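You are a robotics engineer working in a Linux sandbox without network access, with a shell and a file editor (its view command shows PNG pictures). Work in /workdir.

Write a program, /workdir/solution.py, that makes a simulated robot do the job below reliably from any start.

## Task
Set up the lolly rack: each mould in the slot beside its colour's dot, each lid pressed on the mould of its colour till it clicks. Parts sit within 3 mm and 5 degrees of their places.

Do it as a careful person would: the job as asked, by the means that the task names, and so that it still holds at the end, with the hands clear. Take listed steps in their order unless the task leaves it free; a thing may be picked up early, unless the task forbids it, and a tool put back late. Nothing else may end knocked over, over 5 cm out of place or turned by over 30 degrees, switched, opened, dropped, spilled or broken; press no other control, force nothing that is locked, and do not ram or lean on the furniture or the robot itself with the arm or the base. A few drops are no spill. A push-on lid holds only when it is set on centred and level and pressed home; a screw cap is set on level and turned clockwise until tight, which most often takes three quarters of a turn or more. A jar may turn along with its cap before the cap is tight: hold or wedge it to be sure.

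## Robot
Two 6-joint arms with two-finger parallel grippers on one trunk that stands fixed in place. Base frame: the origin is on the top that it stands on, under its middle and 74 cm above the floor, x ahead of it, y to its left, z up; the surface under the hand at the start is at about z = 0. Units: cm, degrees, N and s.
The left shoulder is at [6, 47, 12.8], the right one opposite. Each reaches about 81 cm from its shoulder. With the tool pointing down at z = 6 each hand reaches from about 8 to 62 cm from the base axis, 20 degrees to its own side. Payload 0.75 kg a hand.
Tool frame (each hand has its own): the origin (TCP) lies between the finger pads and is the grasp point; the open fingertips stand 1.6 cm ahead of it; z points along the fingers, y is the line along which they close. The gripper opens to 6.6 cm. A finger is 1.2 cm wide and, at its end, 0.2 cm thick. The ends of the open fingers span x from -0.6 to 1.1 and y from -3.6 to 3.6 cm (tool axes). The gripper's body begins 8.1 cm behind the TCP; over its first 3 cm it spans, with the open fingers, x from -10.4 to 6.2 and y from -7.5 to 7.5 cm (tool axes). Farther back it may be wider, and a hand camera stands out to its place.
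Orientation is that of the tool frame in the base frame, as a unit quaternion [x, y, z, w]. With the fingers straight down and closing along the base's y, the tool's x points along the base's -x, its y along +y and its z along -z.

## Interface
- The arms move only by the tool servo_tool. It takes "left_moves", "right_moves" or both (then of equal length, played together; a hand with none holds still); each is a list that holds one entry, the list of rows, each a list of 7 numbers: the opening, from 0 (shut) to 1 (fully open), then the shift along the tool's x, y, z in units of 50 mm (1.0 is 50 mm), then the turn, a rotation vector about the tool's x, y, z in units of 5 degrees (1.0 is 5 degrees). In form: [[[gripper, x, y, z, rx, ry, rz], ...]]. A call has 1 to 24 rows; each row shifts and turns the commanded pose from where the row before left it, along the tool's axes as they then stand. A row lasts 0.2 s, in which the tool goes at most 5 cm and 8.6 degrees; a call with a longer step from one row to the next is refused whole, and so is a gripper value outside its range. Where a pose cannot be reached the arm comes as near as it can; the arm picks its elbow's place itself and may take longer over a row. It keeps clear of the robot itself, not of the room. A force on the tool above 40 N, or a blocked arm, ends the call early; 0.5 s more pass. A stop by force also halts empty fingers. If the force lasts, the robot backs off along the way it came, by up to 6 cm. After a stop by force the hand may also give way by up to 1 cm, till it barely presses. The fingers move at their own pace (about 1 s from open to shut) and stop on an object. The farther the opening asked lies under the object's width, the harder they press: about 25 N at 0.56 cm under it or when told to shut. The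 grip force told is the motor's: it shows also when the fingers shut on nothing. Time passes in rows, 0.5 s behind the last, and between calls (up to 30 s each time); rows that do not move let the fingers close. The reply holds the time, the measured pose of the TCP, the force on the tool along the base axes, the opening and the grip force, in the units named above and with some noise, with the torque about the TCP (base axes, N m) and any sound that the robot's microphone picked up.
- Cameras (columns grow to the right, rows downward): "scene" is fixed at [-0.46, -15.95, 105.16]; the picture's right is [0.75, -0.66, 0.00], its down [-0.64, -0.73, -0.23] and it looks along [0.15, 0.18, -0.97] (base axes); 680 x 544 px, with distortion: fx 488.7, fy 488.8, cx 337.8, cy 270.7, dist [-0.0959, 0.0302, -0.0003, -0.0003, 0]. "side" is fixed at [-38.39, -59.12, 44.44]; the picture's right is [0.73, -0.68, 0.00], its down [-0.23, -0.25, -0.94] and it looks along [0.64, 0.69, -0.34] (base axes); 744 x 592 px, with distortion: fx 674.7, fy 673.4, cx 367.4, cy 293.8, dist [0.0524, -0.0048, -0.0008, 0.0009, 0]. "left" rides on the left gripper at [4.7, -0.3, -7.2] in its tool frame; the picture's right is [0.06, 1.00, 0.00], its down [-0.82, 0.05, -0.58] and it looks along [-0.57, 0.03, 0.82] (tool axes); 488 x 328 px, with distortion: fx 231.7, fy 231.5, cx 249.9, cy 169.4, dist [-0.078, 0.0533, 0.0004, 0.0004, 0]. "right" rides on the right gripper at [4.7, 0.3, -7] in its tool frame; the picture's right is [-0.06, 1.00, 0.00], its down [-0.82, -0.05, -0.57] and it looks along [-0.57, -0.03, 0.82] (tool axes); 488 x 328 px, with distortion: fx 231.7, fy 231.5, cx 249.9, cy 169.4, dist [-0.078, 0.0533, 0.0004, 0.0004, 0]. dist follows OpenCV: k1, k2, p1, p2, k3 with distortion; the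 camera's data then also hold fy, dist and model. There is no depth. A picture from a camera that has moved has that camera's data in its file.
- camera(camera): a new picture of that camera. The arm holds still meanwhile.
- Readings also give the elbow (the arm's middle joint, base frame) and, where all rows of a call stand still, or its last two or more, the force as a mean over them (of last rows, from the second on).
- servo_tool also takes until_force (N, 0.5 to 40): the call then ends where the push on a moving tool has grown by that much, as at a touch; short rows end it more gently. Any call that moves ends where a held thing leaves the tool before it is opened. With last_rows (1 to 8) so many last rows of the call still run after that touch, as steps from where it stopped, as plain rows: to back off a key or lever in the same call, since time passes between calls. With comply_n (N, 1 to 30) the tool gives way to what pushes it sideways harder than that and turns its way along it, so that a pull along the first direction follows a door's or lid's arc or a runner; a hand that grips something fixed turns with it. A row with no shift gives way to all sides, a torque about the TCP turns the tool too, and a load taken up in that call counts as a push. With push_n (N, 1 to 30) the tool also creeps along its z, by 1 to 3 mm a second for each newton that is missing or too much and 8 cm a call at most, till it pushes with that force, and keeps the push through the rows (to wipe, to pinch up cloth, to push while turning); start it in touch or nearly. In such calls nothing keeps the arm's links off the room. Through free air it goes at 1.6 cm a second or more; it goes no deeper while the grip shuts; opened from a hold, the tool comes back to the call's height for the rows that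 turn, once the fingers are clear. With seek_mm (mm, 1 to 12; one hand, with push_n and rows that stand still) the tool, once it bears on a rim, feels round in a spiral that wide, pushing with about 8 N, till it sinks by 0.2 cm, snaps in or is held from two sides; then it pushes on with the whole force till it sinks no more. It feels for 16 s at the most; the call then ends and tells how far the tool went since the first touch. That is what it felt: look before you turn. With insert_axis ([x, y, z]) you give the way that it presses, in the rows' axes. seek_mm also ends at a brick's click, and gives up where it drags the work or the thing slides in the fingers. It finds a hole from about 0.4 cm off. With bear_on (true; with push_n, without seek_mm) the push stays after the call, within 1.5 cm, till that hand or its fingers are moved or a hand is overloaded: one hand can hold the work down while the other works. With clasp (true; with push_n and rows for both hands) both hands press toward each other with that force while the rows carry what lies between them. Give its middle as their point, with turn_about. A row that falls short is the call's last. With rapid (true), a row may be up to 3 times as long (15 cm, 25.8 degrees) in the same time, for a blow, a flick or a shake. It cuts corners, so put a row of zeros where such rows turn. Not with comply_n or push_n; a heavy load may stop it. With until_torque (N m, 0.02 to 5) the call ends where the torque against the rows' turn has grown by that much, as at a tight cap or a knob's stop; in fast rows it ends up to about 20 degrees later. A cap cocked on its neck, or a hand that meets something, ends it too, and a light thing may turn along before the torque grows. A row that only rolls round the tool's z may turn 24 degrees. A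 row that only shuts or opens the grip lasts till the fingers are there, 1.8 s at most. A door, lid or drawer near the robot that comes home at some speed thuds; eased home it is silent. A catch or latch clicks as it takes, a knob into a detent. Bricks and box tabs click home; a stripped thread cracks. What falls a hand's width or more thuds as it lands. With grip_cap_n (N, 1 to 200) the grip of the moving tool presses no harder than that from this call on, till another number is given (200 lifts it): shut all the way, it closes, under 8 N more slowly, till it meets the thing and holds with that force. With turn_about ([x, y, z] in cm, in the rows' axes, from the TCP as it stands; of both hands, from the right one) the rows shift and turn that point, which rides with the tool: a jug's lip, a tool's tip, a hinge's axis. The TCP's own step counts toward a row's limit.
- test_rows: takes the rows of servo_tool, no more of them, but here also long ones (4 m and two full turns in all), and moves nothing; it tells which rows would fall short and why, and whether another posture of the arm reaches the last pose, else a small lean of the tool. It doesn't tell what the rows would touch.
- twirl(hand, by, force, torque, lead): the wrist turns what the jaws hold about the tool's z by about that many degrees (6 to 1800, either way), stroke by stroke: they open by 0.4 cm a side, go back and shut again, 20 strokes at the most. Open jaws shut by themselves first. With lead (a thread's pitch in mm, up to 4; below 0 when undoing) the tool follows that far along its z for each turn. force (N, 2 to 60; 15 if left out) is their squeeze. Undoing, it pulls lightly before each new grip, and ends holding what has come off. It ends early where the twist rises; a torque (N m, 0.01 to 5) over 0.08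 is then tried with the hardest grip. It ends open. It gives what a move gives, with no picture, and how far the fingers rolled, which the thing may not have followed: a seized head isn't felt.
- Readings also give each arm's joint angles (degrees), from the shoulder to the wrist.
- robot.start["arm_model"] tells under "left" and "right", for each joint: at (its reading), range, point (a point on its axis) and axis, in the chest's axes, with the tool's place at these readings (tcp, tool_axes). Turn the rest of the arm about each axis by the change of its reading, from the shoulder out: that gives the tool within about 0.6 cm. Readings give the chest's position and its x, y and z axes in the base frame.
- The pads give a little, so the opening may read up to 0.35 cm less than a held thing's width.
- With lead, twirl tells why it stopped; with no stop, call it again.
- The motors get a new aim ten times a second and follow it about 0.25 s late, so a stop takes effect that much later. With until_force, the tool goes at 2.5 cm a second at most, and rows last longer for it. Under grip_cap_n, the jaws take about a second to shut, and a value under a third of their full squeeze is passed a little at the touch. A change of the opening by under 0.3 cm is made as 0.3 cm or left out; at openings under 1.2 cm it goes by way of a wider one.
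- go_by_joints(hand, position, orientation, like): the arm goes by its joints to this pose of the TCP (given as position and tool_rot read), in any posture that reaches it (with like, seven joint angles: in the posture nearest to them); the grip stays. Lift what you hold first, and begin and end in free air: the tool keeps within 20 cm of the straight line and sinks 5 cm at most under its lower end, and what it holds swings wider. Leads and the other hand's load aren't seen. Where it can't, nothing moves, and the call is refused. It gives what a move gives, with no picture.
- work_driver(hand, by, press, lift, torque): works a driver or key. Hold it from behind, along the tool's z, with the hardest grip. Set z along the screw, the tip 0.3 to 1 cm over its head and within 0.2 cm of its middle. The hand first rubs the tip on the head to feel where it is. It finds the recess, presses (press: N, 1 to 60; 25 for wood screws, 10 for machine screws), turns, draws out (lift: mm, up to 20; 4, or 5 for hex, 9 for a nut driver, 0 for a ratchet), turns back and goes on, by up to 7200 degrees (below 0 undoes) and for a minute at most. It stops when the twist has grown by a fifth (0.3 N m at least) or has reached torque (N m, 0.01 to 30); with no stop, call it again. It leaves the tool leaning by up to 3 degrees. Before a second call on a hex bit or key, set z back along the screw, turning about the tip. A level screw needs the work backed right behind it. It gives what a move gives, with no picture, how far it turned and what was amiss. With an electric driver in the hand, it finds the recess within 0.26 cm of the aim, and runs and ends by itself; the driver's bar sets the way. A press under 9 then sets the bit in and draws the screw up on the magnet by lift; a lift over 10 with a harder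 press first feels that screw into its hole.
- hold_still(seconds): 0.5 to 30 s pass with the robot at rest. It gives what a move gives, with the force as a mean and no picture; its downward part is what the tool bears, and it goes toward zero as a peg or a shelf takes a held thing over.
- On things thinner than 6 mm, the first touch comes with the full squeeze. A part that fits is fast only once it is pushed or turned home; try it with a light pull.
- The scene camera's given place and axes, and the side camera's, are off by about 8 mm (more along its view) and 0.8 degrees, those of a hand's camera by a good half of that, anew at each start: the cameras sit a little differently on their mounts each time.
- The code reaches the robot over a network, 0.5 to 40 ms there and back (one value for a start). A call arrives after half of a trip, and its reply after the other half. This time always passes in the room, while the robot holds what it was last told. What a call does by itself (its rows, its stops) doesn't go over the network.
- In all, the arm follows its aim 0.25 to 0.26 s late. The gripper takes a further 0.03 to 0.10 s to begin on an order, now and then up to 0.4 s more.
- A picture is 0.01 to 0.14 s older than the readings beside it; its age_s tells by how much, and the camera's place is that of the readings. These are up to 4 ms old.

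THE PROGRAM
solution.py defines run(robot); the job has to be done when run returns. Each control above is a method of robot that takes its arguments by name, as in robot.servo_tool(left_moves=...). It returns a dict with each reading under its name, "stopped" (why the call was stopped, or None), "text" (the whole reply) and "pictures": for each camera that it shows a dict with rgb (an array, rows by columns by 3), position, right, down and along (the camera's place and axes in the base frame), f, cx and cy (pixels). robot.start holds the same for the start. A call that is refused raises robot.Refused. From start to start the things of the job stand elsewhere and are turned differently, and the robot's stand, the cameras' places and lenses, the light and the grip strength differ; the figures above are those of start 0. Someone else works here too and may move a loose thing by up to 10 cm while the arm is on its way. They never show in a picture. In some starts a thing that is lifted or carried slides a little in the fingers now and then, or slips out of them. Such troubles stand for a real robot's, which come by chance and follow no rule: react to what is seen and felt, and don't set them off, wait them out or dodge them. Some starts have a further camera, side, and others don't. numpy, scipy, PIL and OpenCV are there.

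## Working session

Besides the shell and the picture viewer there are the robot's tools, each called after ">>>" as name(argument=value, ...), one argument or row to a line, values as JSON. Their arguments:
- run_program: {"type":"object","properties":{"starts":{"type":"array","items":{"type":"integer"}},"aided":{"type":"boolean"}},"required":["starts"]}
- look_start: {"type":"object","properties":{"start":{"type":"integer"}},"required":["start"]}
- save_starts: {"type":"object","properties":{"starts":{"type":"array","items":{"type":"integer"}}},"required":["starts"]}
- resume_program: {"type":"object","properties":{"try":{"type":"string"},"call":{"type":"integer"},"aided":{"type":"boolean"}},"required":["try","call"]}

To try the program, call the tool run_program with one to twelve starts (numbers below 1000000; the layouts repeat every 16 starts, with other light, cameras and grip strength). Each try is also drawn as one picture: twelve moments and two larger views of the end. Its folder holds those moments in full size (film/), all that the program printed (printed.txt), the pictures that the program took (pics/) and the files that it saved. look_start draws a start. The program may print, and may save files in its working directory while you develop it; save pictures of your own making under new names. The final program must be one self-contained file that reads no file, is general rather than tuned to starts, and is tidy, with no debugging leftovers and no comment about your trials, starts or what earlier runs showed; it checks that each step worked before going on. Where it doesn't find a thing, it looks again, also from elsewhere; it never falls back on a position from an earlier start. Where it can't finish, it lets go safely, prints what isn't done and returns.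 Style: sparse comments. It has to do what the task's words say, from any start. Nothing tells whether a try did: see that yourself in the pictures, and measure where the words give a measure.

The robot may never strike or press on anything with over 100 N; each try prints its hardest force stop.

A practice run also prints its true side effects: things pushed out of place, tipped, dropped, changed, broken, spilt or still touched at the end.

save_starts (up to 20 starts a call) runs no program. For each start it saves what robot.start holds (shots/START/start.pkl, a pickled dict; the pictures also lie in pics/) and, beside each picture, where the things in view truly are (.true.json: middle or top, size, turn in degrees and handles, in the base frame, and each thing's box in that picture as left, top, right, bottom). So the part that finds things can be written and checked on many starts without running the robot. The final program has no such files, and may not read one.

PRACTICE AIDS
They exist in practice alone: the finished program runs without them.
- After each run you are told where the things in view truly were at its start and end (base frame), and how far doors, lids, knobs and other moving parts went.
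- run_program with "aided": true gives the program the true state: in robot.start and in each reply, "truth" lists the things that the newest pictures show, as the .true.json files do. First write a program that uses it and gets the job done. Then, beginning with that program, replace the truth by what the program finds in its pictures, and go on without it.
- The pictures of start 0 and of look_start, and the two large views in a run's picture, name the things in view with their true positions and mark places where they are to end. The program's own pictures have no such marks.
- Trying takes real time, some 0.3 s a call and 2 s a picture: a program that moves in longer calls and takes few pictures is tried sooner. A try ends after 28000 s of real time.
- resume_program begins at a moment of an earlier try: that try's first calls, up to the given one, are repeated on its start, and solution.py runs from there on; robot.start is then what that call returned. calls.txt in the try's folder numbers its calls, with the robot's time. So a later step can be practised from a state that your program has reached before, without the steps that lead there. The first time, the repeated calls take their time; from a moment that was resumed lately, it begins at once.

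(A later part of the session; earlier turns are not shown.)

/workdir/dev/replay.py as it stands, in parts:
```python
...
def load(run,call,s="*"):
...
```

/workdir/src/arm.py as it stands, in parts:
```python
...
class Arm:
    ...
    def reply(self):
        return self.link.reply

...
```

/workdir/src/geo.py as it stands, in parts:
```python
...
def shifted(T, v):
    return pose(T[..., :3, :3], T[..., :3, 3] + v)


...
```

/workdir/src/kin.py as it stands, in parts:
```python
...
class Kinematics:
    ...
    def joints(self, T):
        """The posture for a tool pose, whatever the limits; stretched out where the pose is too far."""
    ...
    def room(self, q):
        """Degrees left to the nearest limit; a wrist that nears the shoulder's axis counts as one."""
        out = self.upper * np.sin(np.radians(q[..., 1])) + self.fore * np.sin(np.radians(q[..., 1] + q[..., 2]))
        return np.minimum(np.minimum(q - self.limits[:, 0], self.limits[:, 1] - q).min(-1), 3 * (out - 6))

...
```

```bash
cd /workdir; sed -n 28,42p src/find.py; cat dev/q.sh dev/r.sh dev/replay.py dev/dv.py dev/mont.py
```

```text
            score += cv2.patchNaNs(np.clip(high - low, -cap / 2, cap), 0)
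        i, j = np.unravel_index(np.argmax(score), score.shape)
        if score[i, j] > best[0]:
            best = score[i, j], flat(xs[i + pad], ys[j + pad], yaw)
    return best[1], best[0] / (cap * len(pairs))


SLOTS = [ring(*SLOT_HALF, RACK_TOP) + (sx * SLOT[0], sy * SLOT[1], 0) for sx, sy in QUADRANTS]
SPOTS = [ring(DOT_RADIUS, DOT_RADIUS, RACK_TOP) + (sx * DOT[0], sy * DOT[1], 0) for sx, sy in QUADRANTS]
PROBES = {RACK: np.vstack([probes(ring(10.5, 6.5, RACK_TOP), 2.6, 0.5)] + [probes(loop, 2.4, 0.5)[:, ::-1] for loop in SLOTS]
                          + [probes(loop, 2, 0.55)[:, ::-1] for loop in SPOTS]),
          HOLDER: np.vstack([probes(ring(11.8, 4, z), 2.2, 0.8) for z in (0, HOLDER_TOP)]),
          LEAFLET: probes(PAGE, 4, 0.9)}
WORK_AREA = (30, 0), (28, 62)
SEEN = 0.55
#!/bin/bash
grep -E "Setback|MOVED|STOPPED|plan|in place|While|no way|heard|shut|END|Error|Traceback" /workdir/runs/$1_start$2/printed.txt | cut -c1-${3:-170} | uniq -f2
#!/bin/bash
awk -F'[][ ]' -v a=$3 -v b=$4 '{if($1==""){n=$2}} n>=a && n<=b' /workdir/runs/$1_start$2/printed.txt | cut -c1-${5:-200} | sed 's/  */ /g'
from dv import *
from job import *
import glob,os
def load(run,call,s="*"):
    d=glob.glob('/workdir/runs/%03d_start%s'%(run,s))[0]
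    st=pickle.load(open(d+'/start.pkl','rb')); J=Job(Fake(st)); W=J.world
    s=pickle.load(open(d+'/st/%03d.pkl'%call,'rb'))
    W.calibration.x,W.calibration.P,W.dots=s["x"],s["P"],s["dots"]; W.link.note(s["reply"])
    for t,(T,home,hand) in zip((W.rack,W.holder,W.leaflet,*W.parts),s['things']):
        t.T,t.home=T,home
        if hand: W.arms[hand].hold(t,s['grips'][hand])
    k=sorted(int(x[:-4]) for x in os.listdir(d+'/st')).index(call)
    f=sorted((x for x in glob.glob(d+'/pics/*.png') if '/000_' not in x),key=lambda x:int(x.split('/')[-1].split('_')[0]))[k]; name=f.split('_')[-1][:-4]
    data=json.load(open(f[:-4]+'.json')); data['rgb']=cv2.imread(f)[...,::-1]
    data=data.get('camera',data) if isinstance(data.get('camera'),dict) else data
    v=View(name,data); v.T=W.calibration.camera(v)
    if name in HANDS: W.link.tools[name]=v.given@inv(W.calibration.mounts[name])
    return J,W,v
import re
def lines(run,s,pat):
    return [(int(m[1]),l.rstrip()) for l in open('/workdir/runs/%03d_start%s/printed.txt'%(run,s)) if (m:=re.match(r'\[(\d+) ',l)) and re.search(pat,l)]
import sys,pickle,json,time; sys.path[:0]=['/workdir/src','/workdir/dev']
from plan import *
from truth import truth,start
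np.set_printoptions(suppress=True,linewidth=220,precision=2)
def true_pose(t):
    c=np.array(t['centre'],float); n=t['name']
    if n=='lolly rack': return flat(c[0],c[1],t['yaw'],8.2)
    if n=='lid holder': return flat(c[0],c[1],t['yaw']+90,6.8)
    if n=='leaflet': return flat(c[0],c[1],t['yaw']+90)@pose(p=(-9.65,0,0))
    R=turn(Z,t['yaw'])@turn(X,t['tilt']); sh=MOULD if 'mould' in n else LID
    return pose(R,c-R@sh.middle)
def named(W):
    d={'lolly rack':W.rack,'lid holder':W.holder,'leaflet':W.leaflet}; d.update({str(p):p for p in W.parts}); return d
def layout(s):
    T={}
    for k in [s%16+16*i for i in range(8)]:
        for n,t in truth(k).items(): T.setdefault(n,t)
    return T
class Fake:
    def __init__(s,st): s.start=st
def true_world(s):
    W=World(Fake(start(s)))
    for n,t in layout(s).items():
        if n in named(W): named(W)[n].T=true_pose(t)
    W.dots=dict(blue=(1,1),green=(-1,1),red=(-1,-1),yellow=(1,-1)); return W
def draw(v,items,k=2):
    im=cv2.resize(np.clip(v.rgb*1.3,0,255).astype(np.uint8),None,fx=k,fy=k,interpolation=cv2.INTER_CUBIC)
    for parts in items:
        pts,uv,n=parts if isinstance(parts,tuple) else outline(v,parts,3)
        for p,s in zip(uv,v.shows(pts)):
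            if abs(p).max()<2000: cv2.circle(im,tuple(((p+.5)*k-.5).round().astype(int)),0 if k<2 else 1,(255,0,255) if s else (0,255,255),-1)
    return im
def sheet(ims,cols,f='dev/a.png'):
    h=max(i.shape[0] for i in ims);w=max(i.shape[1] for i in ims); W=np.zeros((h*((len(ims)+cols-1)//cols),w*cols,3),np.uint8)
    for i,im in enumerate(ims): W[i//cols*h:i//cols*h+im.shape[0],i%cols*w:i%cols*w+im.shape[1]]=im
    cv2.imwrite(f,W[...,::-1])
def show(steps):
    if steps is None: return 'NONE'
    return ' > '.join('%s %s %s%s%d'%(k,a.hand[0].upper(),'H' if g.head else 'T','x' if g.across else 'y',g.pitch) if k!='fit' else 'fit' for k,a,g,d in steps)
import sys
from PIL import Image, ImageDraw
def mont(files,out,cols=3,k=1.0):
    ims=[Image.open(f).convert('RGB') for f in files]
    w=max(i.width for i in ims); h=max(i.height for i in ims)
    w=int(w*k);h=int(h*k)
    rows=(len(ims)+cols-1)//cols
    W=Image.new('RGB',(w*cols,h*rows))
    for i,im in enumerate(ims):
        im=im.resize((int(im.width*k),int(im.height*k)),Image.LANCZOS)
        ImageDraw.Draw(im).text((3,3),files[i].split('/')[-1],fill=(255,0,255))
        W.paste(im,((i%cols)*w,(i//cols)*h))
    W.save(out)
if __name__=='__main__':
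    mont(sys.argv[4:],sys.argv[1],int(sys.argv[2]),float(sys.argv[3]))
```

```bash
cd /workdir; dev/r.sh 015 10 300 400 | cut -c1-220
```

```text
[300 505s] heard: snap
[300 505s] lean 33 F [ 1.65 3.79 20.68] off [-0.1 -0.08 -0.09 -0.25 0.08 0.06] h 0.09
[301 506s] lean 0 F [-0.29 -0.17 0.38] off [-0.01 0.01 0.17 -0. 0. 0. ] h 0.26
[304 509s] rack right True share 0.99 n 121 moved [-0.02 -0. -0. -0.25 -0.17 -0.08]
[304 509s] see blue lid q 0.82 [-0.02 0.08 -0.01 -1.09 0.81 -0.34] true [30.8, 3.0, 8.9] yaw 149.0 tilt 0
The blue lid is in place.
[306 514s] rack scene True share 1.00 n 188 moved [ 0.01 0.01 0.01 -0.04 -0.01 -0.04]
[306 514s] survey gl:39,-37/103 yl:17,-30/104 rl:39,-24/7 
[306 514s] plan green lid pick R Hx90 > hand over L Ty90 > hand over R Hx14 > fit
[309 520s] locate green lid q 0.91 (array([ 39.38, -36.5 , 1.87]), 102) 0.22 true [39.5, -36.6, 1.8] yaw 51.0 tilt 103
[309 520s] holder True share 1.00 [ 0.15 0.11 0.05 0.06 -0.17 -0.04]
[309 520s] see red lid q 0.00 [ 0.03 0.02 0.06 0.49 -0.94 -2.85] 
[309 520s] plan green lid pick R Hx90 > hand over L Ty90 > hand over R Hx14 > fit
[312 524s] see green lid q 0.87 [ 0.04 -0.03 0.12 -0.83 -0.95 0.01] 
[312 524s] holder False share 0.88 [0. 0. 0. 0. 0. 0.]
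[312 524s] see red lid q 0.00 [0. 0. 0. 0. 0. 0.] 
[314 526s] see green lid q 0.81 [ 0.09 -0.08 -0.16 -3.11 -4.23 -0.18] 
[316 527s] see green lid q 0.81 [-0.16 0.11 0.11 3.1 5.33 0.16] 
[318 529s] see green lid q 0.84 [ 0.17 -0.11 -0.06 -3.87 -4.95 0. ] 
[320 531s] see green lid q 0.82 [-0.14 0.11 0.07 3.53 5.17 0.01] 
Setback with the green lid: the hand does not line up with it.
[323 536s] rack scene True share 1.00 n 186 moved [ 0. 0.01 0.01 -0.06 -0. -0.02]
[323 536s] survey gl:39,-36/101 yl:17,-31/105 rl:39,-24/7 
[323 536s] plan green lid pick R Hx90 > hand over L Ty90 > hand over R Hx14 > fit
[326 542s] locate green lid q 0.95 (array([ 39.37, -36.49, 1.82]), 102) 0.3 true [39.5, -36.6, 1.8] yaw 51.0 tilt 103
[326 542s] holder True share 1.00 [ 0.15 0.12 0.04 0.03 -0.11 -0.07]
[326 542s] see red lid q 0.00 [ 0.01 0.02 0.04 -0.69 -0.75 -2.77] 
[326 542s] plan green lid pick R Hx90 > hand over L Ty90 > hand over R Hx14 > fit
[329 546s] see green lid q 0.89 [ 0.03 -0.03 0.16 -0.73 -0.17 0.14] 
[329 546s] holder False share 0.86 [0. 0. 0. 0. 0. 0.]
[329 546s] see red lid q 0.00 [0. 0. 0. 0. 0. 0.] 
[331 548s] see green lid q 0.84 [ 0.1 -0.08 -0.11 -3.95 -4.27 -0. ] 
[333 550s] see green lid q 0.82 [-0.13 0.11 0.11 2.74 5.3 0.2 ] 
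[335 553s] settle 1 calls [-0.15 0.01 0.01] -> [-0.09 -0.06 -0.03 -0.15 -0.05 -0.03]
[336 553s] see green lid q 0.83 [ 0.16 -0.11 -0.06 -4.01 -5. 0.01] 
[338 554s] see green lid q 0.82 [-0.18 0.1 0.02 4.15 4.64 -0.03] 
Setback with the green lid: the hand does not line up with it.
[341 560s] rack scene True share 1.00 n 186 moved [-0. 0. 0.01 -0.04 0. 0. ]
[341 560s] survey gl:39,-36/101 yl:17,-30/105 rl:39,-24/7 
[341 560s] plan green lid pick R Hx90 > hand over L Ty90 > hand over R Hx14 > fit
[344 565s] locate green lid q 0.91 (array([ 39.36, -36.49, 1.89]), 102) 0.23 true [39.5, -36.6, 1.8] yaw 51.0 tilt 103
[344 565s] holder True share 1.00 [ 0.13 0.14 0.07 0.03 -0.18 -0.14]
[344 565s] see red lid q 0.00 [ 0.06 0.06 0.07 0.37 -1.1 -3.92] 
[344 565s] plan green lid pick R Hx90 > hand over L Ty90 > hand over R Hx14 > fit
[347 569s] see green lid q 0.85 [ 0.04 -0.04 0.1 -1.07 -1.4 0.07] 
[347 569s] holder False share 0.44 [0. 0. 0. 0. 0. 0.]
[347 569s] see red lid q 0.00 [0. 0. 0. 0. 0. 0.] 
[349 571s] see green lid q 0.83 [ 0.12 -0.1 -0.13 -4.08 -4.18 -0.12] 
[351 573s] see green lid q 0.79 [-0.17 0.12 0.09 4. 5.49 0.08] 
[353 575s] see green lid q 0.83 [ 0.14 -0.11 -0.15 -3.02 -4.52 -0.06] 
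[355 576s] see green lid q 0.83 [-0.14 0.1 0.13 2.75 4.68 -0. ] 
Setback with the green lid: the hand does not line up with it.
[358 581s] rack scene True share 1.00 n 185 moved [-0. 0. 0.01 -0.05 -0. -0. ]
[358 581s] survey gl:39,-36/101 yl:17,-31/105 rl:39,-24/7 
[358 581s] plan yellow lid pick R Tx-120 > hand over L Hy14 > fit
[361 588s] locate yellow lid q 0.97 (array([ 16.61, -30.32, 2.05]), 102) 0.71 true [16.7, -30.4, 1.8] yaw -149.0 tilt 103
[361 588s] holder True share 1.00 [ 0.06 0.04 0.05 -0.06 -0.02 0.09]
[361 588s] plan yellow lid pick R Tx105 > hand over L Hy14 > fit
[365 597s] see yellow lid q 0.94 [ 0.05 0.13 -0.11 -1.69 -0.21 -0.29] 
[365 597s] holder True share 1.00 [ 0.03 0.16 0. 0.01 0. -0.07]
[367 599s] see yellow lid q 0.89 [ 0.02 -0. 0.02 -0.61 -0.17 -0.02] 
[369 601s] see yellow lid q 0.91 [-0.02 0.03 -0.03 0.62 0.83 -0.06] 
[370 602s] shut 1.01
[372 605s] held yellow lid q 0.82 w 1.01 change [-0.06 -0.03 0.03 -0.06 -0.79 -0.18] vs Tx105 [ 0.07 0.07 0.1 -0.58 -1.88 -0.19] true [16.7, -30.4, 12.7] yaw -149.0 tilt 102
[372 605s] plan yellow lid hand over L Hy14 > fit
[374 608s] held yellow lid q 0.77 w 1.01 change [-0.03 0.01 0.06 -0.17 0.31 0.09] vs Tx105 [ 0.04 0.07 0.16 -0.76 -1.58 -0.09] true [25.9, -16.0, 18.5] yaw 167.0 tilt 61
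[377 614s] see yellow lid q 0.80 [-0.13 -0.06 -0.23 0.33 0.31 -0.97] 
[379 617s] see yellow lid q 0.81 [-0.03 0.06 0.02 -0.54 -0. -0.69] 
[381 618s] see yellow lid q 0.83 [ 0.06 0.02 0.09 0.17 -0.34 0.74] 
[382 620s] shut 1.08
[385 623s] held yellow lid q 0.85 w 1.08 change [-0.03 -0.03 0.05 0.56 -3.21 0.47] vs Hy7 [ 0.32 0.01 -0.1 0.81 3.06 0.32] true [25.9, -16.0, 18.6] yaw 167.0 tilt 60
[386 627s] plan yellow lid fit
[388 630s] rack left True share 1.00 n 59 moved [ 0.03 -0.01 0.06 0.01 -0.11 0.09]
[388 630s] held yellow lid q 0.84 w 1.08 change [ 0.02 -0. 0.05 -0.16 1.07 0.8 ] vs Hy14 [ 0.03 0.01 0. 0.7 -2.87 1.07] true [27.7, -2.3, 19.1] yaw 150.0 tilt 3
[390 634s] settle 1 calls [ 0.13 -0.12 -0.66] -> [ 0.01 -0.04 -0.45 0.52 0.45 -0.19]
[391 634s] rack left True share 1.00 n 42 moved [-0.02 0.05 0.07 0.03 -0.06 -0.03]
[391 634s] held yellow lid q 0.86 w 1.08 change [ 0.02 0.01 0.01 -0.29 0.78 -0.37] vs Hy14 [ 0.05 0.02 0.01 0.41 -2.09 0.7 ] true [27.8, -2.2, 15.6] yaw 151.0 tilt 2
[392 636s] down z 17.9 F [-0.5 1.7 -2.2] off [ 0.03 -0.04 -0.31 0.32 0.08 -0.31]
[393 638s] down z 17.0 F [-0.2 -0.6 -0.7] off [ 0.03 -0.14 -0.18 0.19 0.12 -0.1 ]
[394 640s] down z 13.8 F [ 0.3 -2.1 -0.4] off [ 0.06 -0.04 -0.49 0.32 0.19 -0.11]
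[395 640s] rack left False share 0.36 n 8 moved [-0.1 0. -0.07 0.33 -0.23 0.09]
[395 640s] held yellow lid q 0.78 w 1.08 change [-0.02 0.01 -0.06 -0.26 -1.33 -0.39] vs Hy7 [ 0.34 0.03 -0.11 0.11 3.58 0.33] true [27.8, -2.2, 9.7] yaw 151.0 tilt 1
[396 642s] down z 12.7 F [-0.9 3.3 -1.2] off [ 0.16 0.07 0.22 -0.03 0.18 0.01]
[397 643s] lean 5 F [0.06 0.59 0.53] off [ 0.15 0.07 0.11 -0.03 0.18 0.01] h 0.51
[398 644s] lean 9 F [-0.48 1.02 0.42] off [ 0.12 0.09 0.08 0.09 0.15 -0.09] h 0.48
[399 646s] lean 13 F [ 0.53 -2.88 3.98] off [ 0.06 0.06 -0.14 0.23 0.23 -0.08] h 0.26
[400 647s] lean 17 F [ 0.81 -2.46 8.78] off [ 0.05 0.05 -0.09 0.23 0.23 -0.09] h 0.17
```

```bash
cd /workdir; dev/r.sh 015 8 44 92 | cut -c1-220
```

```text
[44 106s] see green mould q 0.97 [-0.01 0.03 -0.06 0.03 -0.49 -0.49] 
[46 109s] settle 1 calls [ 0.14 -0.06 -0.21] -> [-0.07 -0.05 -0.24 -0.22 0.36 -0.15]
[47 109s] see green mould q 0.95 [ 0.01 -0. -0.02 0.14 0.49 0.48] 
[48 111s] shut 5.05
[50 113s] held green mould q 0.86 w 5.05 change [-0.21 0.06 0.33 -0.37 -4.33 0.09] vs Hx0 [-0.24 0.09 0.07 -0.44 2.31 -0.54] true [15.2, 9.1, 9.7] yaw 180.0 tilt 0
[50 113s] plan green mould fit
[52 117s] rack right True share 0.93 n 128 moved [-0.01 -0.06 -0. -0.18 0.08 0.03]
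[52 117s] held green mould q 0.96 w 5.05 change [-0. -0.01 0. 0.23 -0.02 0.18] vs Hx0 [-0.24 0.08 0.07 -0.21 2.29 -0.35] true [28.4, -14.8, 14.7] yaw 174.0 tilt 5
[58 125s] settle 5 calls [-0.06 -0.02 0.2 ] -> [-0. 0.04 -0.04 0.1 0.29 -0.07]
[59 125s] rack right True share 0.87 n 121 moved [-0.01 -0.02 -0. -0.15 0.05 0.01]
[59 125s] held green mould q 0.94 w 5.05 change [-0.01 -0. 0.01 -0.06 -0.1 -0.02] vs Hx0 [-0.25 0.08 0.08 -0.26 2.19 -0.37] true [28.3, -14.8, 13.4] yaw 175.0 tilt 4
[66 135s] settle 7 calls [ 0.09 0.12 -0.06] -> [-0.03 -0.04 0.05 -0.06 0.12 0.07]
[67 135s] rack right True share 0.85 n 115 moved [-0. -0.03 0.02 -0.1 0.08 -0.04]
[67 135s] held green mould q 0.94 w 5.05 change [-0. 0.01 0.01 0.05 -0.06 0.03] vs Hx0 [-0.25 0.08 0.1 -0.21 2.13 -0.35] true [28.3, -14.9, 13.5] yaw 175.0 tilt 5
[68 136s] down z 16.8 F [0.2 0.5 0.2] off [ 0.02 -0.02 0.24 0.27 -0.14 -0.01]
[69 138s] down z 16.1 F [0.4 2.3 7.4] off [ 0.05 0.25 0.67 0.9 -0.48 0.1 ]
[71 139s] rack right True share 0.78 n 114 moved [-0. -0.01 -0.01 -0.17 0.09 0.04]
[71 139s] held green mould q 0.93 w 5.05 change [-0. 0.01 -0.08 -0.06 3.52 0.09] vs Hx7 [-0.18 0.09 0.01 -0.3 -1.35 -0.23] true [28.3, -14.7, 13.5] yaw 175.0 tilt 7
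[72 141s] settle 1 calls [ 0.12 -0.19 0.09] -> [-0. -0.01 -0.13 -0.21 0.18 -0.15]
[73 141s] rack right True share 0.82 n 148 moved [ 0. 0. -0.01 -0.11 0.01 0.04]
[73 141s] held green mould q 0.92 w 5.05 change [ 0.01 -0. -0.01 0.03 0.21 0.03] vs Hx7 [-0.18 0.09 0.01 -0.27 -1.14 -0.2 ] true [28.3, -14.7, 13.2] yaw 175.0 tilt 4
[74 142s] down z 16.7 F [-0.7 0.7 2.4] off [-0.01 0.07 0.15 0.1 0.09 0.25]
[75 144s] down z 16.0 F [-0.6 1.3 10.3] off [-0.04 0.38 0.75 1.21 -0.57 0.25]
[77 146s] rack right True share 0.79 n 140 moved [-0.01 -0.01 -0.02 -0.18 0.02 0.01]
[77 146s] held green mould q 0.93 w 5.05 change [-0.05 0. -0.05 -0.11 4.33 0.31] vs Hx14 [-0.15 0.09 -0.06 -0.38 -3.81 0.15] true [28.2, -14.5, 13.5] yaw 175.0 tilt 6
[80 150s] settle 3 calls [0.02 0.04 0.13] -> [-0.01 -0.04 0.06 -0.27 -0.04 0.01]
[81 150s] rack right True share 0.79 n 149 moved [ 0.02 0. 0.01 -0.15 0.02 -0.05]
[81 150s] held green mould q 0.91 w 5.05 change [ 0.01 -0.01 -0.01 -0.17 0.18 -0.05] vs Hx14 [-0.14 0.08 -0.07 -0.56 -3.64 0.11] true [28.3, -14.8, 13.4] yaw 175.0 tilt 3
[82 152s] down z 16.7 F [ 0.2 -0.3 1.1] off [-0. 0.05 0.19 0.18 -0.22 0.09]
[83 153s] down z 16.0 F [ 1.3 3.1 12.1] off [ 0.06 0.4 0.82 1.38 -0.63 -0.07]
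Setback with the green mould: it does not go home.
[87 160s] rack scene True share 0.98 n 230 moved [-0.02 0.02 0.11 -0.03 -0.05 -0.04]
[87 160s] survey bm:37,17/1 gm:24,-52/10 ym:27,10/0 rm:35,29/0 bl:33,-39/3 gl:55,-43/103 yl:28,-48/112 rl:39,-28/103 
[87 160s] plan green mould set down R Hy0 > fit
[89 168s] held green mould q 0.87 w 5.05 change [-0.06 0.01 -0.02 -0.21 4.26 -0.02] vs Hx14 [-0.2 0.09 -0.09 -0.76 0.62 0.11] true [40.8, -16.4, 10.6] yaw 100.0 tilt 6
[90 170s] down z 9.6 F [ 0.6 0.6 -0.5] off [ 0.16 -0.07 -0.12 -0.25 0.06 -0.01]
[91 171s] settle 1 calls [ 0.16 -0.07 -0.12] -> [ 0.02 -0.03 -0.12 -0.15 0.3 -0.1 ]
[92 173s] down z 8.7 F [-0.2 -0.6 0.2] off [ 0.09 -0.06 0.04 -0.12 -0.18 -0.17]
```

```bash
cd /workdir; dev/r.sh 015 5 975 1050 | cut -c1-220
```

```text
[980 1537s] settle 7 calls [-0.3 -0.22 0.31] -> [-0.53 0.05 0.36 1.03 0.65 1.09]
[981 1537s] see red lid q 0.87 [-0.01 -0.06 0.11 -0.05 -0.6 -0.04] 
[982 1538s] shut 1.11
[985 1541s] held red lid q 0.85 w 1.09 change [ 0.01 0.02 0.11 2.42 -2.52 -1.06] vs Hy28 [-0.04 -0.08 0.59 0.6 -2.1 -0.77] true [31.8, 11.0, 19.7] yaw -120.0 tilt 84
[986 1546s] plan red lid fit
[988 1551s] rack left True share 0.97 n 29 moved [-0.05 0.01 0.07 -0.04 0.16 0.18]
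[988 1551s] held red lid q 0.73 w 1.09 change [-0.05 0.01 -0. 0.32 -1.67 1.08] vs Hy21 [ 0.2 -0.07 0.46 0.93 3.24 0.37] true [33.2, -6.9, 18.7] yaw -68.0 tilt 2
[990 1554s] settle 1 calls [-0.2 0.01 0.1 ] -> [-0.14 -0.02 0.08 0.24 -0.05 -0.07]
[991 1554s] rack left True share 1.00 n 28 moved [-0.03 -0.03 0.02 0.1 0.11 -0.03]
[991 1554s] held red lid q 0.78 w 1.08 change [ 0. 0.01 0.01 -0.68 0.55 -0.18] vs Hy28 [-0.09 -0.06 0.59 0.27 -3.21 0.15] true [33.4, -6.7, 15.9] yaw -67.0 tilt 4
[992 1557s] down z 18.4 F [ 0.7 -1.8 -1.1] off [-0.42 -0.19 -0.31 0.24 0.3 -0.19]
[993 1558s] down z 17.5 F [ 1.2 -2.7 0.8] off [-0.37 -0.14 -0.23 0.39 0.07 -0.3 ]
[994 1560s] down z 14.3 F [ 0.4 -0.3 -2. ] off [-0.45 -0.14 -0.43 0.54 0.43 -0.2 ]
[995 1560s] rack left False share 0.38 n 18 moved [-0.07 0.49 0.19 -0.8 -0.26 0.51]
[995 1560s] held red lid q 0.76 w 1.08 change [-0.09 0.01 0.06 0.45 -2.21 0.18] vs Hy21 [ 0.12 -0.05 0.52 0.7 1.58 0.37] true [33.0, -6.9, 9.6] yaw -68.0 tilt 4
[1002 1571s] settle 7 calls [-0.36 -0.16 -0.39] -> [-0.12 0.12 -0.02 -0.01 -0.65 0.2 ]
[1003 1571s] rack left True share 1.00 n 14 moved [-0.15 -0.11 0.05 0.16 -0.07 -0.26]
[1003 1571s] held red lid q 0.76 w 1.08 change [ 0.01 0.01 -0.02 -0.13 0.06 -0.31] vs Hy21 [ 0.12 -0.04 0.5 0.58 1.64 0.06] true [33.3, -6.5, 9.9] yaw -67.0 tilt 5
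[1010 1581s] settle 7 calls [ 0.08 0.38 -0.11] -> [-0.03 -0.12 0. -0.59 -0.61 0.12]
[1011 1581s] rack left True share 0.70 n 23 moved [ 0.17 0.31 0.12 -0.5 0.01 -0.2 ]
[1011 1581s] held red lid q 0.78 w 1.08 change [-0.03 -0. 0.02 -0.28 -1.16 0.59] vs Hy21 [ 0.09 -0.04 0.52 0.28 0.49 0.65] true [33.3, -6.9, 10.0] yaw -67.0 tilt 5
[1018 1591s] settle 7 calls [-0.21 -0.46 -0.12] -> [-0.13 0.03 -0.1 -0.05 -0.23 -0.32]
[1019 1591s] rack left True share 1.00 n 15 moved [-0.08 -0.13 -0.02 0.24 -0.03 -0.14]
[1019 1591s] held red lid q 0.78 w 1.08 change [ 0.01 0.01 -0. -0.02 0.43 -0.2 ] vs Hy21 [ 0.1 -0.03 0.51 0.27 0.92 0.45] true [33.5, -6.4, 10.0] yaw -68.0 tilt 6
[1026 1600s] settle 7 calls [ 0.19 0.52 -0.02] -> [-0.22 0.11 0.01 0.03 -0.53 0.13]
[1027 1600s] rack left True share 1.00 n 14 moved [-0.04 -0.12 0.02 0.17 -0.04 -0.14]
[1027 1600s] held red lid q 0.81 w 1.08 change [-0.01 0.01 0.02 -0.58 -0.16 0.08] vs Hy21 [ 0.09 -0.02 0.53 -0.31 0.76 0.53] true [33.1, -6.6, 10.0] yaw -67.0 tilt 6
[1028 1602s] down z 13.3 F [-2.5 3.9 -1.7] off [-0.43 -0.13 0.46 -0.2 0.08 -0.26]
[1029 1604s] lean 5 F [ 1.21 -3.13 6.72] off [-0.38 -0.12 0.35 -0.2 0.08 -0.26] h 0.75
[1030 1605s] lean 9 F [ 0.09 -0.78 5.59] off [-0.39 -0.12 0.35 -0.2 0.08 -0.26] h 0.75
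[1031 1606s] lean 13 F [ 1.12 -2.76 10.51] off [-0.41 -0.08 0.34 -0.19 -0.06 -0.14] h 0.74
[1032 1608s] lean 0 F [ 2.39 -3.41 4.2 ] off [-0.04 -0.01 0.03 0.11 -0.2 0.21] h 0.77
[1034 1610s] rack left True share 1.00 n 32 moved [ 0.01 -0.06 0. 0.09 0.21 -0. ]
[1034 1610s] held red lid q 0.79 w 1.08 change [ 0.08 -0. -0.05 0. 2.03 -0.13] vs Hy21 [ 0.17 -0.03 0.48 -0.3 2.79 0.41] true [32.7, -6.9, 16.0] yaw -67.0 tilt 6
[1040 1619s] settle 5 calls [-0.49 -0.2 -0.4 ] -> [-0.13 0.06 0.21 0.48 -0.41 0.64]
[1041 1619s] rack left True share 1.00 n 28 moved [-0.02 0.01 0.06 0.1 0.07 -0.11]
[1041 1619s] held red lid q 0.78 w 1.08 change [-0. 0. 0.01 -0.05 -0.02 0.02] vs Hy21 [ 0.17 -0.03 0.49 -0.35 2.78 0.43] true [33.4, -6.7, 16.0] yaw -67.0 tilt 4
[1042 1621s] down z 18.4 F [-1.4 3.1 -2.2] off [-0.36 -0.07 -0.06 0.26 0.02 0.07]
[1043 1622s] down z 17.5 F [ 1.6 -3.3 0.6] off [-0.34 -0.12 -0.28 0.31 0.28 -0. ]
[1044 1625s] down z 14.3 F [ 0. -0.8 -0.9] off [-0.39 -0.16 -0.42 0.44 0.36 -0.02]
[1045 1625s] rack left True share 0.56 n 18 moved [-0.2 0.41 0.13 -1. -0.06 0.13]
[1045 1625s] held red lid q 0.76 w 1.08 change [-0.06 0. 0.06 -0.14 -1.29 0.33] vs Hy21 [ 0.11 -0.02 0.55 -0.51 1.49 0.75] true [33.0, -6.9, 9.7] yaw -68.0 tilt 4
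```

```bash
cd /workdir; ls runs/015_start5 | head -20; sed -n '985,996p' runs/015_start5/calls.txt | cut -c1-400; grep "down z" runs/015_start5/printed.txt | sed 's/  */ /g' | awk 'NR%3==1' | cut -c1-120
```

```text
calls.txt
film
film.png
ov
pics
printed.txt
solution.py
st
start.pkl
985 1541.3 s camera
986 1545.9 s servo_tool
987 1550.7 s servo_tool
988 1550.8 s camera
989 1553.2 s servo_tool
990 1554.5 s servo_tool
991 1554.5 s camera
992 1556.7 s servo_tool
993 1558.2 s servo_tool
994 1560.5 s servo_tool
995 1560.5 s camera
996 1562.7 s servo_tool
[65 124s] down z 16.9 F [-0.9 4.6 -2.3] off [ 0.01 0.07 0.06 0.2 -0.01 -0.12]
[68 130s] down z 11.8 F [-1.1 1.5 -3.3] off [-0.03 0.02 -0.43 0.1 0.05 0.03]
[111 193s] down z 16.3 F [-0.3 0.1 -0.6] off [-0.11 -0.07 -0.09 -0.26 0.24 0.08]
[114 199s] down z 10.1 F [-1.5 -0.8 -0.9] off [-0.08 -0.15 -0.06 -0.12 0.08 -0.01]
[158 260s] down z 14.0 F [-0.2 -1. -0.4] off [ 0.03 0.02 -0.51 0.42 0.17 -0.04]
[184 300s] down z 9.9 F [-0.1 2.9 -1.3] off [-0.1 0.11 -0.18 -0. -0.06 0.24]
[229 362s] down z 16.8 F [-1.2 -2.1 -0.4] off [-0.17 -0.06 0.01 -0.03 0.21 0.17]
[232 368s] down z 11.8 F [2. 3.2 0.6] off [-0.1 -0.09 -0.21 -0.19 0.19 0.16]
[278 447s] down z 17.1 F [-0.3 2.2 -1.1] off [-0.03 0.06 -0.28 0.37 -0.15 0.11]
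[339 539s] down z 18.0 F [ 1.5 -5.6 1.3] off [-0.23 -0.03 -0.32 0.07 0.31 0.22]
[348 552s] down z 12.7 F [ 2.6 -3.1 1.5] off [-0.1 -0.01 0.14 0.04 -0.09 -0.15]
[414 654s] down z 13.7 F [-1.1 2.6 -2.3] off [-0.21 0.09 -0.4 0.62 0.01 0.12]
[480 742s] down z 16.9 F [ 1.8 -3.3 0.9] off [-0.12 -0.13 -0.12 0.34 -0.09 -0.03]
[499 768s] down z 17.8 F [-2.6 1.5 -1.7] off [-0.22 -0.03 -0.06 0.28 -0.08 0.07]
[503 774s] down z 12.7 F [ 0. 0.6 -2. ] off [-0.12 -0.01 -0.03 0.12 -0.11 -0.02]
[521 801s] down z 13.7 F [-0.3 0.3 -2.8] off [-0.08 -0.05 -0.45 0.47 -0.03 -0.18]
[553 851s] down z 16.9 F [-0.2 -0.2 -1.6] off [-0.28 -0.14 -0.04 0.09 0.12 0.11]
[580 889s] down z 17.9 F [ 3.1 -4.4 1.6] off [-0.1 -0.2 -0.3 0.27 0.19 0.32]
[584 895s] down z 12.7 F [ 1.8 -3.8 0.8] off [-0.08 -0.15 -0.07 0.05 0. -0.1 ]
[601 920s] down z 13.6 F [ 0.2 1.3 -0.7] off [-0.2 -0.07 -0.11 0.25 0.03 -0.08]
[629 965s] down z 4.5 F [-1.3 0. 3.3] off [ 0.07 -0.16 0.5 -0.35 0.05 0.53]
[674 1055s] down z 3.7 F [-0.3 -0.8 -0.6] off [-0.04 0.03 0.02 0.1 0.16 -0.2 ]
[779 1220s] down z 3.1 F [ 0. 0.8 -0.8] off [-0.04 -0.04 0.04 0.24 0.04 0.08]
[830 1320s] down z 3.5 F [ 1.3 0.5 -1.8] off [-0.22 0.07 0.13 0.1 0.15 -0.13]
[889 1409s] down z 3.1 F [ 0.8 -1.2 0.5] off [-0.28 0.01 0.08 0.16 -0.03 0.05]
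[993 1558s] down z 17.5 F [ 1.2 -2.7 0.8] off [-0.37 -0.14 -0.23 0.39 0.07 -0.3 ]
[1042 1621s] down z 18.4 F [-1.4 3.1 -2.2] off [-0.36 -0.07 -0.06 0.26 0.02 0.07]
[1063 1647s] down z 13.3 F [ 1.2 -2.6 2. ] off [-0.13 -0.1 0.12 -0.11 0.04 -0.06]
[1088 1682s] down z 14.2 F [ 2.1 -4.8 0.4] off [-0.38 -0.12 -0.32 0.43 0.33 -0.23]
[1134 1749s] down z 17.5 F [ 1.1 -3.1 0.5] off [-0.23 -0.1 -0.31 0.4 0.16 0.05]
[1176 1805s] down z 18.4 F [ 0.3 -0.5 -0.3] off [-0.51 -0.21 -0.29 0.39 0.41 -0.04]
[1188 1823s] down z 13.3 F [-0.5 0.9 1.9] off [-0.22 -0.17 0.41 -0.37 -0.07 -0.04]
[1206 1848s] down z 14.2 F [-1.3 1.9 -0.7] off [-0.41 -0.15 -0.51 0.57 0.42 -0.03]
[1237 1899s] down z 17.5 F [-2.5 3.7 -3. ] off [-0.41 -0.16 -0.13 0.25 0.19 0.06]
```

```bash
cd /workdir; dev/q.sh 015 5 130 | grep -v MOVED | cut -c1-130
```

```text
[33 74s] plan blue mould pick L Hy0 > fit
[43 95s]    shut 2.65
[45 98s] plan blue mould fit
The blue mould is in place.
[74 140s] plan green mould pick R Hy7 > fit
[88 164s]    shut 2.65
[90 166s] plan green mould fit
The green mould is in place.
[119 206s] plan yellow mould pick L Hy0 > fit
[130 224s]    shut 2.65
[132 227s] plan yellow mould fit
The yellow mould is in place.
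[165 272s] plan red mould pick L Hy7 > set down R Hy0 > fit
[179 290s]    shut 2.65
[181 293s] plan red mould set down R Hy0 > fit
[189 308s] plan red mould pick R Hy0 > fit
[205 332s]    shut 2.65
[207 335s] plan red mould fit
The red mould is in place.
[238 377s] plan blue lid pick R Tx90 > hand over L Hy7 > fit
[242 389s] plan blue lid pick R Tx-90 > hand over L Hy7 > fit
[254 406s]    shut 0.83
[256 409s] plan blue lid hand over L Hy7 > fit
[270 431s]    shut 1.09
[274 439s] plan blue lid fit
[291 463s]     heard: snap
The blue lid is in place.
[297 473s] plan green lid pick R Tx90 > hand over L Hy28 > fit
[310 489s]    shut 0.84
[312 492s] plan green lid hand over L Hy28 > fit
[323 509s]    shut 1.08
[327 518s] plan green lid fit
[360 568s]     heard: snap
The green lid is in place.
[367 579s] plan yellow lid pick R Tx120 > hand over L Hy7 > fit
[384 604s]    shut 0.97
[386 608s] plan yellow lid hand over L Hy7 > fit
[401 631s]    shut 1.08
[406 641s] plan yellow lid fit
[440 688s]     heard: snap
Setback with the yellow lid: it does not sit in its place.
[447 699s] plan yellow lid pick L Hy7 > fit
[471 731s]    shut 1.08
[473 733s] plan yellow lid fit
Setback with the yellow lid: it does not go home.
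[540 829s] plan yellow lid fit
Setback with the yellow lid: it does not go home.
[634 974s] plan yellow mould pick L Ty90 > hand over R Hy14 > fit
[649 992s]    shut 2.11
[651 995s] plan yellow mould hand over R Hy14 > fit
Setback with the yellow mould: it was lost from sight.
[659 1014s] plan yellow mould hand over R Hy14 > fit
Setback with the yellow mould: it was lost from sight.
[666 1033s] plan yellow mould hand over R Hy14 > fit
Setback with the yellow mould: it was lost from sight.
[680 1068s] plan yellow mould pick L Ty-120 > hand over R Hy-14 > fit
[700 1094s]    shut 2.11
[702 1097s] plan yellow mould hand over R Hy-14 > fit
[730 1131s]    shut 1.08
Setback with the yellow mould: the fingers did not close on it as they should.
[736 1145s] plan yellow mould hand over R Hy-14 > fit
[765 1185s]    shut 3.07
Setback with the yellow mould: the fingers did not close on it as they should.
[770 1198s] plan yellow mould hand over R Hy-14 > fit
Setback with the yellow mould: it was lost from sight.
[785 1233s] plan yellow mould pick L Ty-90 > hand over R Hy7 > fit
[805 1257s]    shut 2.11
[807 1260s] plan yellow mould hand over R Hy7 > fit
Setback with the yellow mould: it was lost from sight.
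[814 1278s] plan yellow mould hand over R Hy7 > fit
Setback with the yellow mould: it was lost from sight.
[821 1298s] plan yellow mould hand over R Hy7 > fit
Setback with the yellow mould: it was lost from sight.
[836 1334s] plan yellow mould pick L Ty-105 > hand over R Hy-14 > fit
[862 1366s]    shut 2.11
[864 1369s] plan yellow mould hand over R Hy-14 > fit
Setback with the yellow mould: the hand does not line up with it.
[895 1422s] plan red lid pick R Tx-105 > hand over L Hy28 > fit
[911 1443s]    shut 0.98
[913 1446s] plan red lid hand over L Hy28 > fit
[982 1538s]    shut 1.11
[986 1546s] plan red lid fit
Setback with the red lid: it does not go home.
[1130 1739s] plan red lid fit
Setback with the red lid: it does not go home.
[1224 1876s] plan red lid fit
[1257 1926s]     heard: snap
The red lid is in place.
Not in place: yellow mould, yellow lid.
[1263 1936s] END real 1882s cpu 144s setbacks 15
```

```bash
cd /workdir; cat > dev/j1.py <<'E'
from replay import *
for s,calls in ((5,(991,995,1041,1045,1003,1011)),):
  for c in calls:
    J,W,v=load(15,c,s); a=W.arms[v.name]; p=a.part
    seat=W.seat(p.colour); now=a.T@a.grip
    if gap(seat,now)[1]>90: seat=seat@HALF_TURN
    h=7.1 if now[2,3]-seat[2,3]>4 else 1.3
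    T=shifted(seat,h*Z)@inv(a.grip)
    print(c,'q',a.q,'err',a.q-a.kin.joints(T),'read',np.array(a.reply[a.hand+'_joint angles']),'load',a.kin.load(a.q))
E
python3 dev/j1.py
```

```text
991 q [-62.83  47.72  32.59  -0.89  75.85   4.26] err [-0.14  0.09 -0.31  0.37  0.56 -0.15] read [62.1 36.4  0.  43.6  3.5 75.1 -2.8] load [0.   1.43 0.86 0.   0.12 0.  ]
995 q [-62.81  46.74  46.49  -2.17  62.96   5.58] err [-0.38  0.39  0.02  0.11  0.33 -0.15] read [62.1 35.3  0.  57.8  4.8 62.1 -4.1] load [ 0.    1.43  0.87  0.01  0.12 -0.  ]
1041 q [-62.56  48.87  30.21  -1.66  77.81   4.25] err [-0.35  0.17 -0.75  1.08  0.96 -1.02] read [61.8 37.5  0.  41.5  4.2 76.9 -2.7] load [0.   1.43 0.85 0.01 0.12 0.  ]
1045 q [-62.59  47.51  44.79  -2.72  64.83   5.52] err [-0.33  0.29  0.23  0.16  0.11 -0.37] read [61.9 36.2  0.  56.   5.3 64.  -4. ] load [0.   1.43 0.87 0.01 0.12 0.  ]
1003 q [-63.02  47.28  44.64  -0.39  65.38   4.23] err [-0.32 -0.77  1.74  0.95 -1.12 -0.61] read [62.3 35.9  0.  55.8  3.  64.6 -2.8] load [0.   1.43 0.87 0.   0.12 0.  ]
1011 q [-63.04  47.75  43.78  -0.88  65.34   4.99] err [-0.14 -0.56  1.4   0.49 -1.47 -0.28] read [62.3 36.4  0.  55.   3.5 64.5 -3.6] load [0.   1.43 0.87 0.   0.12 0.  ]
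```

```bash
cd /workdir; dev/r.sh 015 14 655 720 | cut -c1-200; dev/q.sh 015 6 130 | grep -v MOVED | cut -c1-130 | tail -60
```

```text
[656 1083s] see red lid q 0.91 [ 0.01 0.04 0.08 -0.57 -1. -0.22] 
[657 1085s] shut 0.82
[659 1088s] held red lid q 0.80 w 0.82 change [-0.08 0. 0.12 1.38 -0.95 0.37] vs Tx90 [-0.09 0.11 -0.09 0. -1.05 0.24] true [21.4, 35.4, 12.9] yaw -29.0 tilt 102
[659 1088s] plan red lid hand over R Hy0 > fit
[661 1092s] held red lid q 0.74 w 0.82 change [ 0.04 0.02 -0.02 -0.37 -0.46 -0.17] vs Tx90 [-0.05 0.12 -0.11 -0.37 -1.5 0.07] true [17.3, 17.8, 17.0] yaw 34.0 tilt 55
[664 1098s] see red lid q 0.83 [-0.4 0.33 -0.02 0.83 1.46 1.62] 
[672 1109s] settle 7 calls [ 0.08 -0.36 -0.14] -> [-0.01 -0.25 -0.69 0.76 0.19 -0.59]
[673 1109s] see red lid q 0.81 [ 0.02 0.04 -0.03 0.28 0.52 -0.78] 
[681 1121s] settle 7 calls [ 0.14 -0.53 -0.23] -> [ 0.01 -0.29 -1.04 1.53 0.43 -1. ]
[682 1121s] see red lid q 0.72 [-0.01 -0.03 -0.06 -0.37 -1.1 -1.4 ] 
[690 1132s] settle 7 calls [ 0.3 -0.44 -1.19] -> [ 0.04 -0.25 -0.56 2.1 0.77 -1.27]
[691 1132s] see red lid q 0.75 [ 0.03 -0.01 0.02 -1.1 -0.34 0.23] 
[699 1143s] settle 7 calls [ 0.13 -0.49 -0.27] -> [-0.12 -0.2 -0.96 1.73 0.5 -0.99]
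[700 1143s] see red lid q 0.79 [-0.02 -0.02 -0.01 0.76 -0.11 0.04] 
[708 1154s] settle 7 calls [ 0.1 -0.42 -0.17] -> [-0.07 -0.17 -0.79 1.53 0.78 -1.02]
[709 1154s] see red lid q 0.78 [ 0.02 0.01 0.03 -0.61 -0.01 -0.08] 
Setback with the red lid: the hand does not line up with it.
[713 1165s] rack scene False share 0.00 n 1 moved [ 0.29 0.01 0. -0. -0. 0.27]
[713 1165s] survey yl:35,19/107 rl:28,52/88 
[713 1165s] plan red lid hand over R Hy0 > fit
[715 1169s] held red lid q 0.76 w 0.82 change [-0.01 -0.01 -0.01 0.21 -0.12 0.14] vs Tx90 [-0.06 0.11 -0.12 -0.16 -1.63 0.21] true [17.6, 17.9, 17.0] yaw 33.0 tilt 56
[717 1174s] see red lid q 0.82 [-0.36 0.3 0.05 1.04 0.75 1.37] 
There is no way to bring the blue mould home for now.
[256 422s] plan blue mould None
There is no way to bring the blue mould home for now.
[257 422s] plan blue mould None
There is no way to bring the blue mould home for now.
[258 422s] plan blue mould None
There is no way to bring the blue mould home for now.
[259 422s] plan blue mould None
There is no way to bring the blue mould home for now.
[260 422s] plan blue mould None
There is no way to bring the blue mould home for now.
[261 422s] plan green lid None
There is no way to bring the green lid home for now.
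[262 422s] plan yellow lid pick R Tx75 > hand over L Hx28 > fit
[266 463s] plan yellow lid pick R Tx-90 roll-13 > hand over L Hx28 > fit
[275 477s]    shut 0.78
[277 480s] plan yellow lid hand over L Hx28 > fit
[291 504s]    shut 1.89
[296 518s] plan yellow lid fit
Setback with the yellow lid: its stick does not go in.
[304 538s] plan yellow lid fit
[328 578s]     heard: snap
The yellow lid is in place.
[334 588s] plan red lid pick R Tx-120 > hand over L Hx21 > fit
[346 605s]    shut 0.82
[348 608s] plan red lid hand over L Hx21 > fit
[361 631s]    shut 1.89
[366 645s] plan red lid hand over R Tx-60 > hand over L Hx21 > fit
Setback with the red lid: it was lost from sight.
[387 680s] plan red lid hand over R Tx-60 > hand over L Hx21 > fit
[405 707s]    shut 0.88
[409 717s] plan red lid hand over L Hx21 > fit
[419 731s]    shut 1.89
[423 739s] plan red lid hand over R Tx-60 > hand over L Hx21 > fit
[440 758s]    shut 0.77
[444 767s] plan red lid hand over L Hx21 > fit
[454 781s]    shut 1.89
[458 789s] plan red lid fit
[499 849s]     heard: snap
Setback with the red lid: the left arm cannot go straight there.
[505 860s] plan green lid None
There is no way to bring the green lid home for now.
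[506 860s] plan green lid None
There is no way to bring the green lid home for now.
[507 860s] plan green lid None
There is no way to bring the green lid home for now.
[508 860s] plan green lid None
There is no way to bring the green lid home for now.
[509 860s] plan green lid None
There is no way to bring the green lid home for now.
[510 860s] plan green lid None
There is no way to bring the green lid home for now.
[511 860s] plan green lid None
There is no way to bring the green lid home for now.
[512 860s] plan green lid None
There is no way to bring the green lid home for now.
[513 860s] plan green lid None
There is no way to bring the green lid home for now.
Not in place: blue mould, blue lid, green lid.
[514 860s] END real 929s cpu 149s setbacks 23
```

```bash
cd /workdir; cat > dev/j2.py <<'E'
from replay import *
for c in (664,673,682,691,700,709):
    J,W,v=load(15,c,14); a=W.arms[v.name]
    print(c,'q',a.q,'read',np.array(a.reply[a.hand+'_joint angles']),'room',a.kin.room(a.q),a.T[:3,3])
    if c==673: print(a.reply['text'][:1500]); print(a.kin.limits)
E
python3 dev/j2.py; dev/q.sh 015 14 130 | grep -v MOVED | cut -c1-150 | tail -62
```

```text
664 q [59.78 40.45 52.58 51.43 65.01 10.68] read [58.2 28.6  0.  64.3 55.1 66.9 14.8] room 40.76925301267116 [22.77  9.94 22.78]
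673 q [59.84 42.06 51.71 54.25 65.4   8.44] read [58.3 30.2  0.  63.5 58.  67.3 12.6] room 39.158899894595265 [22.41 10.59 22.41]
clock: 1109.4
left_position: [16.46, 20.03, 15.32]
left_tool_rot: [0.461, 0.836, -0.104, 0.278]
left_ft_force: [0.3, -0.4, 0.4]
left_wrist_torque: [0.0, 0.04, -0.01]
left_grip_width: 0.82
left_grip_force: 29.1
left_joint angles: [80.6, -29.6, 0.0, 139.1, -25.5, 42.9, 37.4]
left_elbow: [4.41, 56.49, 41.79]
right_position: [22.83, 9.9, 23.58]
right_tool_rot: [-0.233, 0.838, 0.468, -0.155]
right_ft_force: [2.0, 4.3, 1.2]
right_wrist_torque: [-0.05, 0.03, 0.14]
right_grip_width: 3.78
right_grip_force: 0.1
right_joint angles: [58.3, 30.2, 0.0, 63.5, 58.0, 67.3, 12.6]
right_elbow: [16.58, -29.8, 35.69]
right joints allow a turn about the tool's z of: [160.0, -180.0]
chest position: [0.0, 0.01, 12.8]
chest axes: [[1.0, 0.0, 0.0], [0.0, 1.0, 0.0], [0.0, 0.0, 1.0]]
stops so far: 5, the hardest at 57 N
[[-135.    135.  ]
 [ -92.78   81.22]
 [   8.    166.79]
 [-140.    140.  ]
 [  14.    126.  ]
 [-175.    175.  ]]
682 q [63.3  45.72 51.82 56.39 59.19  7.34] read [61.8 33.8  0.  63.6 60.1 61.  11.4] room 35.5010750852086 [20.43 13.51 19.47]
691 q [63.85 44.27 53.26 55.51 57.08  8.31] read [62.3 32.3  0.  65.1 59.3 58.9 12.4] room 36.94560698294882 [20.3  13.51 19.94]
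700 q [64.19 45.06 51.52 53.26 58.29 10.41] read [62.6 33.2  0.  63.3 57.  60.2 14.5] room 36.16275733951849 [20.17 13.6  19.67]
709 q [64.08 44.84 52.01 54.05 57.97  9.57] read [62.5 32.9  0.  63.8 57.8 59.8 13.6] room 36.38310230841404 [20.2  13.59 19.79]
While putting a part aside: the left arm was stopped: stopped in row 4 (left hand): the force on the tool passed its limit at 53 N
[539 860s]    STOPPED stopped in row 4 (left hand): the force on the tool passed its limit at 56 N (the readings are from after th
While putting a part aside: the left arm was stopped: stopped in row 4 (left hand): the force on the tool passed its limit at 56 N
[542 867s]    STOPPED stopped in row 4 (left hand): the force on the tool passed its limit at 48 N (the readings are from after th
While putting a part aside: the left arm was stopped: stopped in row 4 (left hand): the force on the tool passed its limit at 48 N
[544 871s]    STOPPED stopped in row 12 (left hand): the force on the tool passed its limit at 57 N (the readings are from after t
While putting a part aside: the left arm was stopped: stopped in row 12 (left hand): the force on the tool passed its limit at 57 
[547 875s] plan yellow lid hand over R Tx-60 > hand over L Hx28 > fit
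Setback with the yellow lid: it was lost from sight.
[556 898s] plan yellow lid fit
Setback with the yellow lid: the rack is not where it was.
[563 916s] plan yellow lid fit
Setback with the yellow lid: the rack is not where it was.
[576 945s] plan red lid pick R Tx105 > hand over L Hx36 > fit
[596 972s]    shut 0.99
[598 975s] plan red lid hand over L Hx36 > fit
[613 997s]    shut 1.88
[617 1006s] plan red lid fit
Setback with the red lid: the rack is not where it was.
While drawing back: the left arm cannot go straight there
[623 1019s] plan red lid fit
Setback with the red lid: the rack is not where it was.
While drawing back: the left arm cannot go straight there
[629 1032s] plan red lid fit
Setback with the red lid: the rack is not where it was.
While drawing back: the left arm cannot go straight there
[634 1046s]    STOPPED stopped in row 5 (left hand): the force on the tool passed its limit at 55 N (the readings are from after t
While putting a part aside: the left arm was stopped: stopped in row 5 (left hand): the force on the tool passed its limit at 55 N
[643 1065s] plan red lid pick L Tx90 > hand over R Hy0 > fit
[657 1085s]    shut 0.82
[659 1088s] plan red lid hand over R Hy0 > fit
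Setback with the red lid: the hand does not line up with it.
[713 1165s] plan red lid hand over R Hy0 > fit
Setback with the red lid: the hand does not line up with it.
[776 1253s] plan red lid hand over R Hy0 > fit
[844 1341s]    shut 1.08
[848 1349s] plan red lid fit
Setback with the red lid: the rack is not where it was.
[867 1385s] plan yellow lid pick L Tx90 > hand over R Hy0 > fit
[881 1406s]    shut 0.84
[883 1409s] plan yellow lid hand over R Hy0 > fit
[943 1488s]    shut 1.08
[947 1496s] plan yellow lid fit
Setback with the yellow lid: the rack is not where it was.
[951 1504s] plan yellow lid fit
Setback with the yellow lid: the rack is not where it was.
[955 1514s] plan yellow lid fit
Setback with the yellow lid: the rack is not where it was.
[959 1524s] plan yellow lid fit
Setback with the yellow lid: the rack is not where it was.
[977 1559s] plan red lid pick R Hy-36 > fit
[981 1568s] plan red lid pick R Hy-45 > fit
Setback with the red lid: the right arm cannot go straight there.
[987 1580s] plan red lid pick R Hy-45 > fit
Setback with the red lid: the right arm cannot go straight there.
[997 1603s] plan red lid pick R Hy-45 > fit
Setback with the red lid: the right arm cannot go straight there.
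While drawing back: the right arm cannot go straight there
[1007 1624s] plan red lid pick R Hy-45 > fit
Setback with the red lid: the hand does not line up with it.
Not in place: yellow lid, red lid.
[1054 1695s] END real 1567s cpu 131s setbacks 20
```

```bash
cd /workdir; python3 dev/mont.py dev/a.png 2 0.8 runs/015_start8/ov/050_right.jpg runs/015_start8/ov/059_right.jpg runs/015_start5/ov/991_left.jpg runs/015_start5/ov/1011_left.jpg
```

```text
(no output)
```

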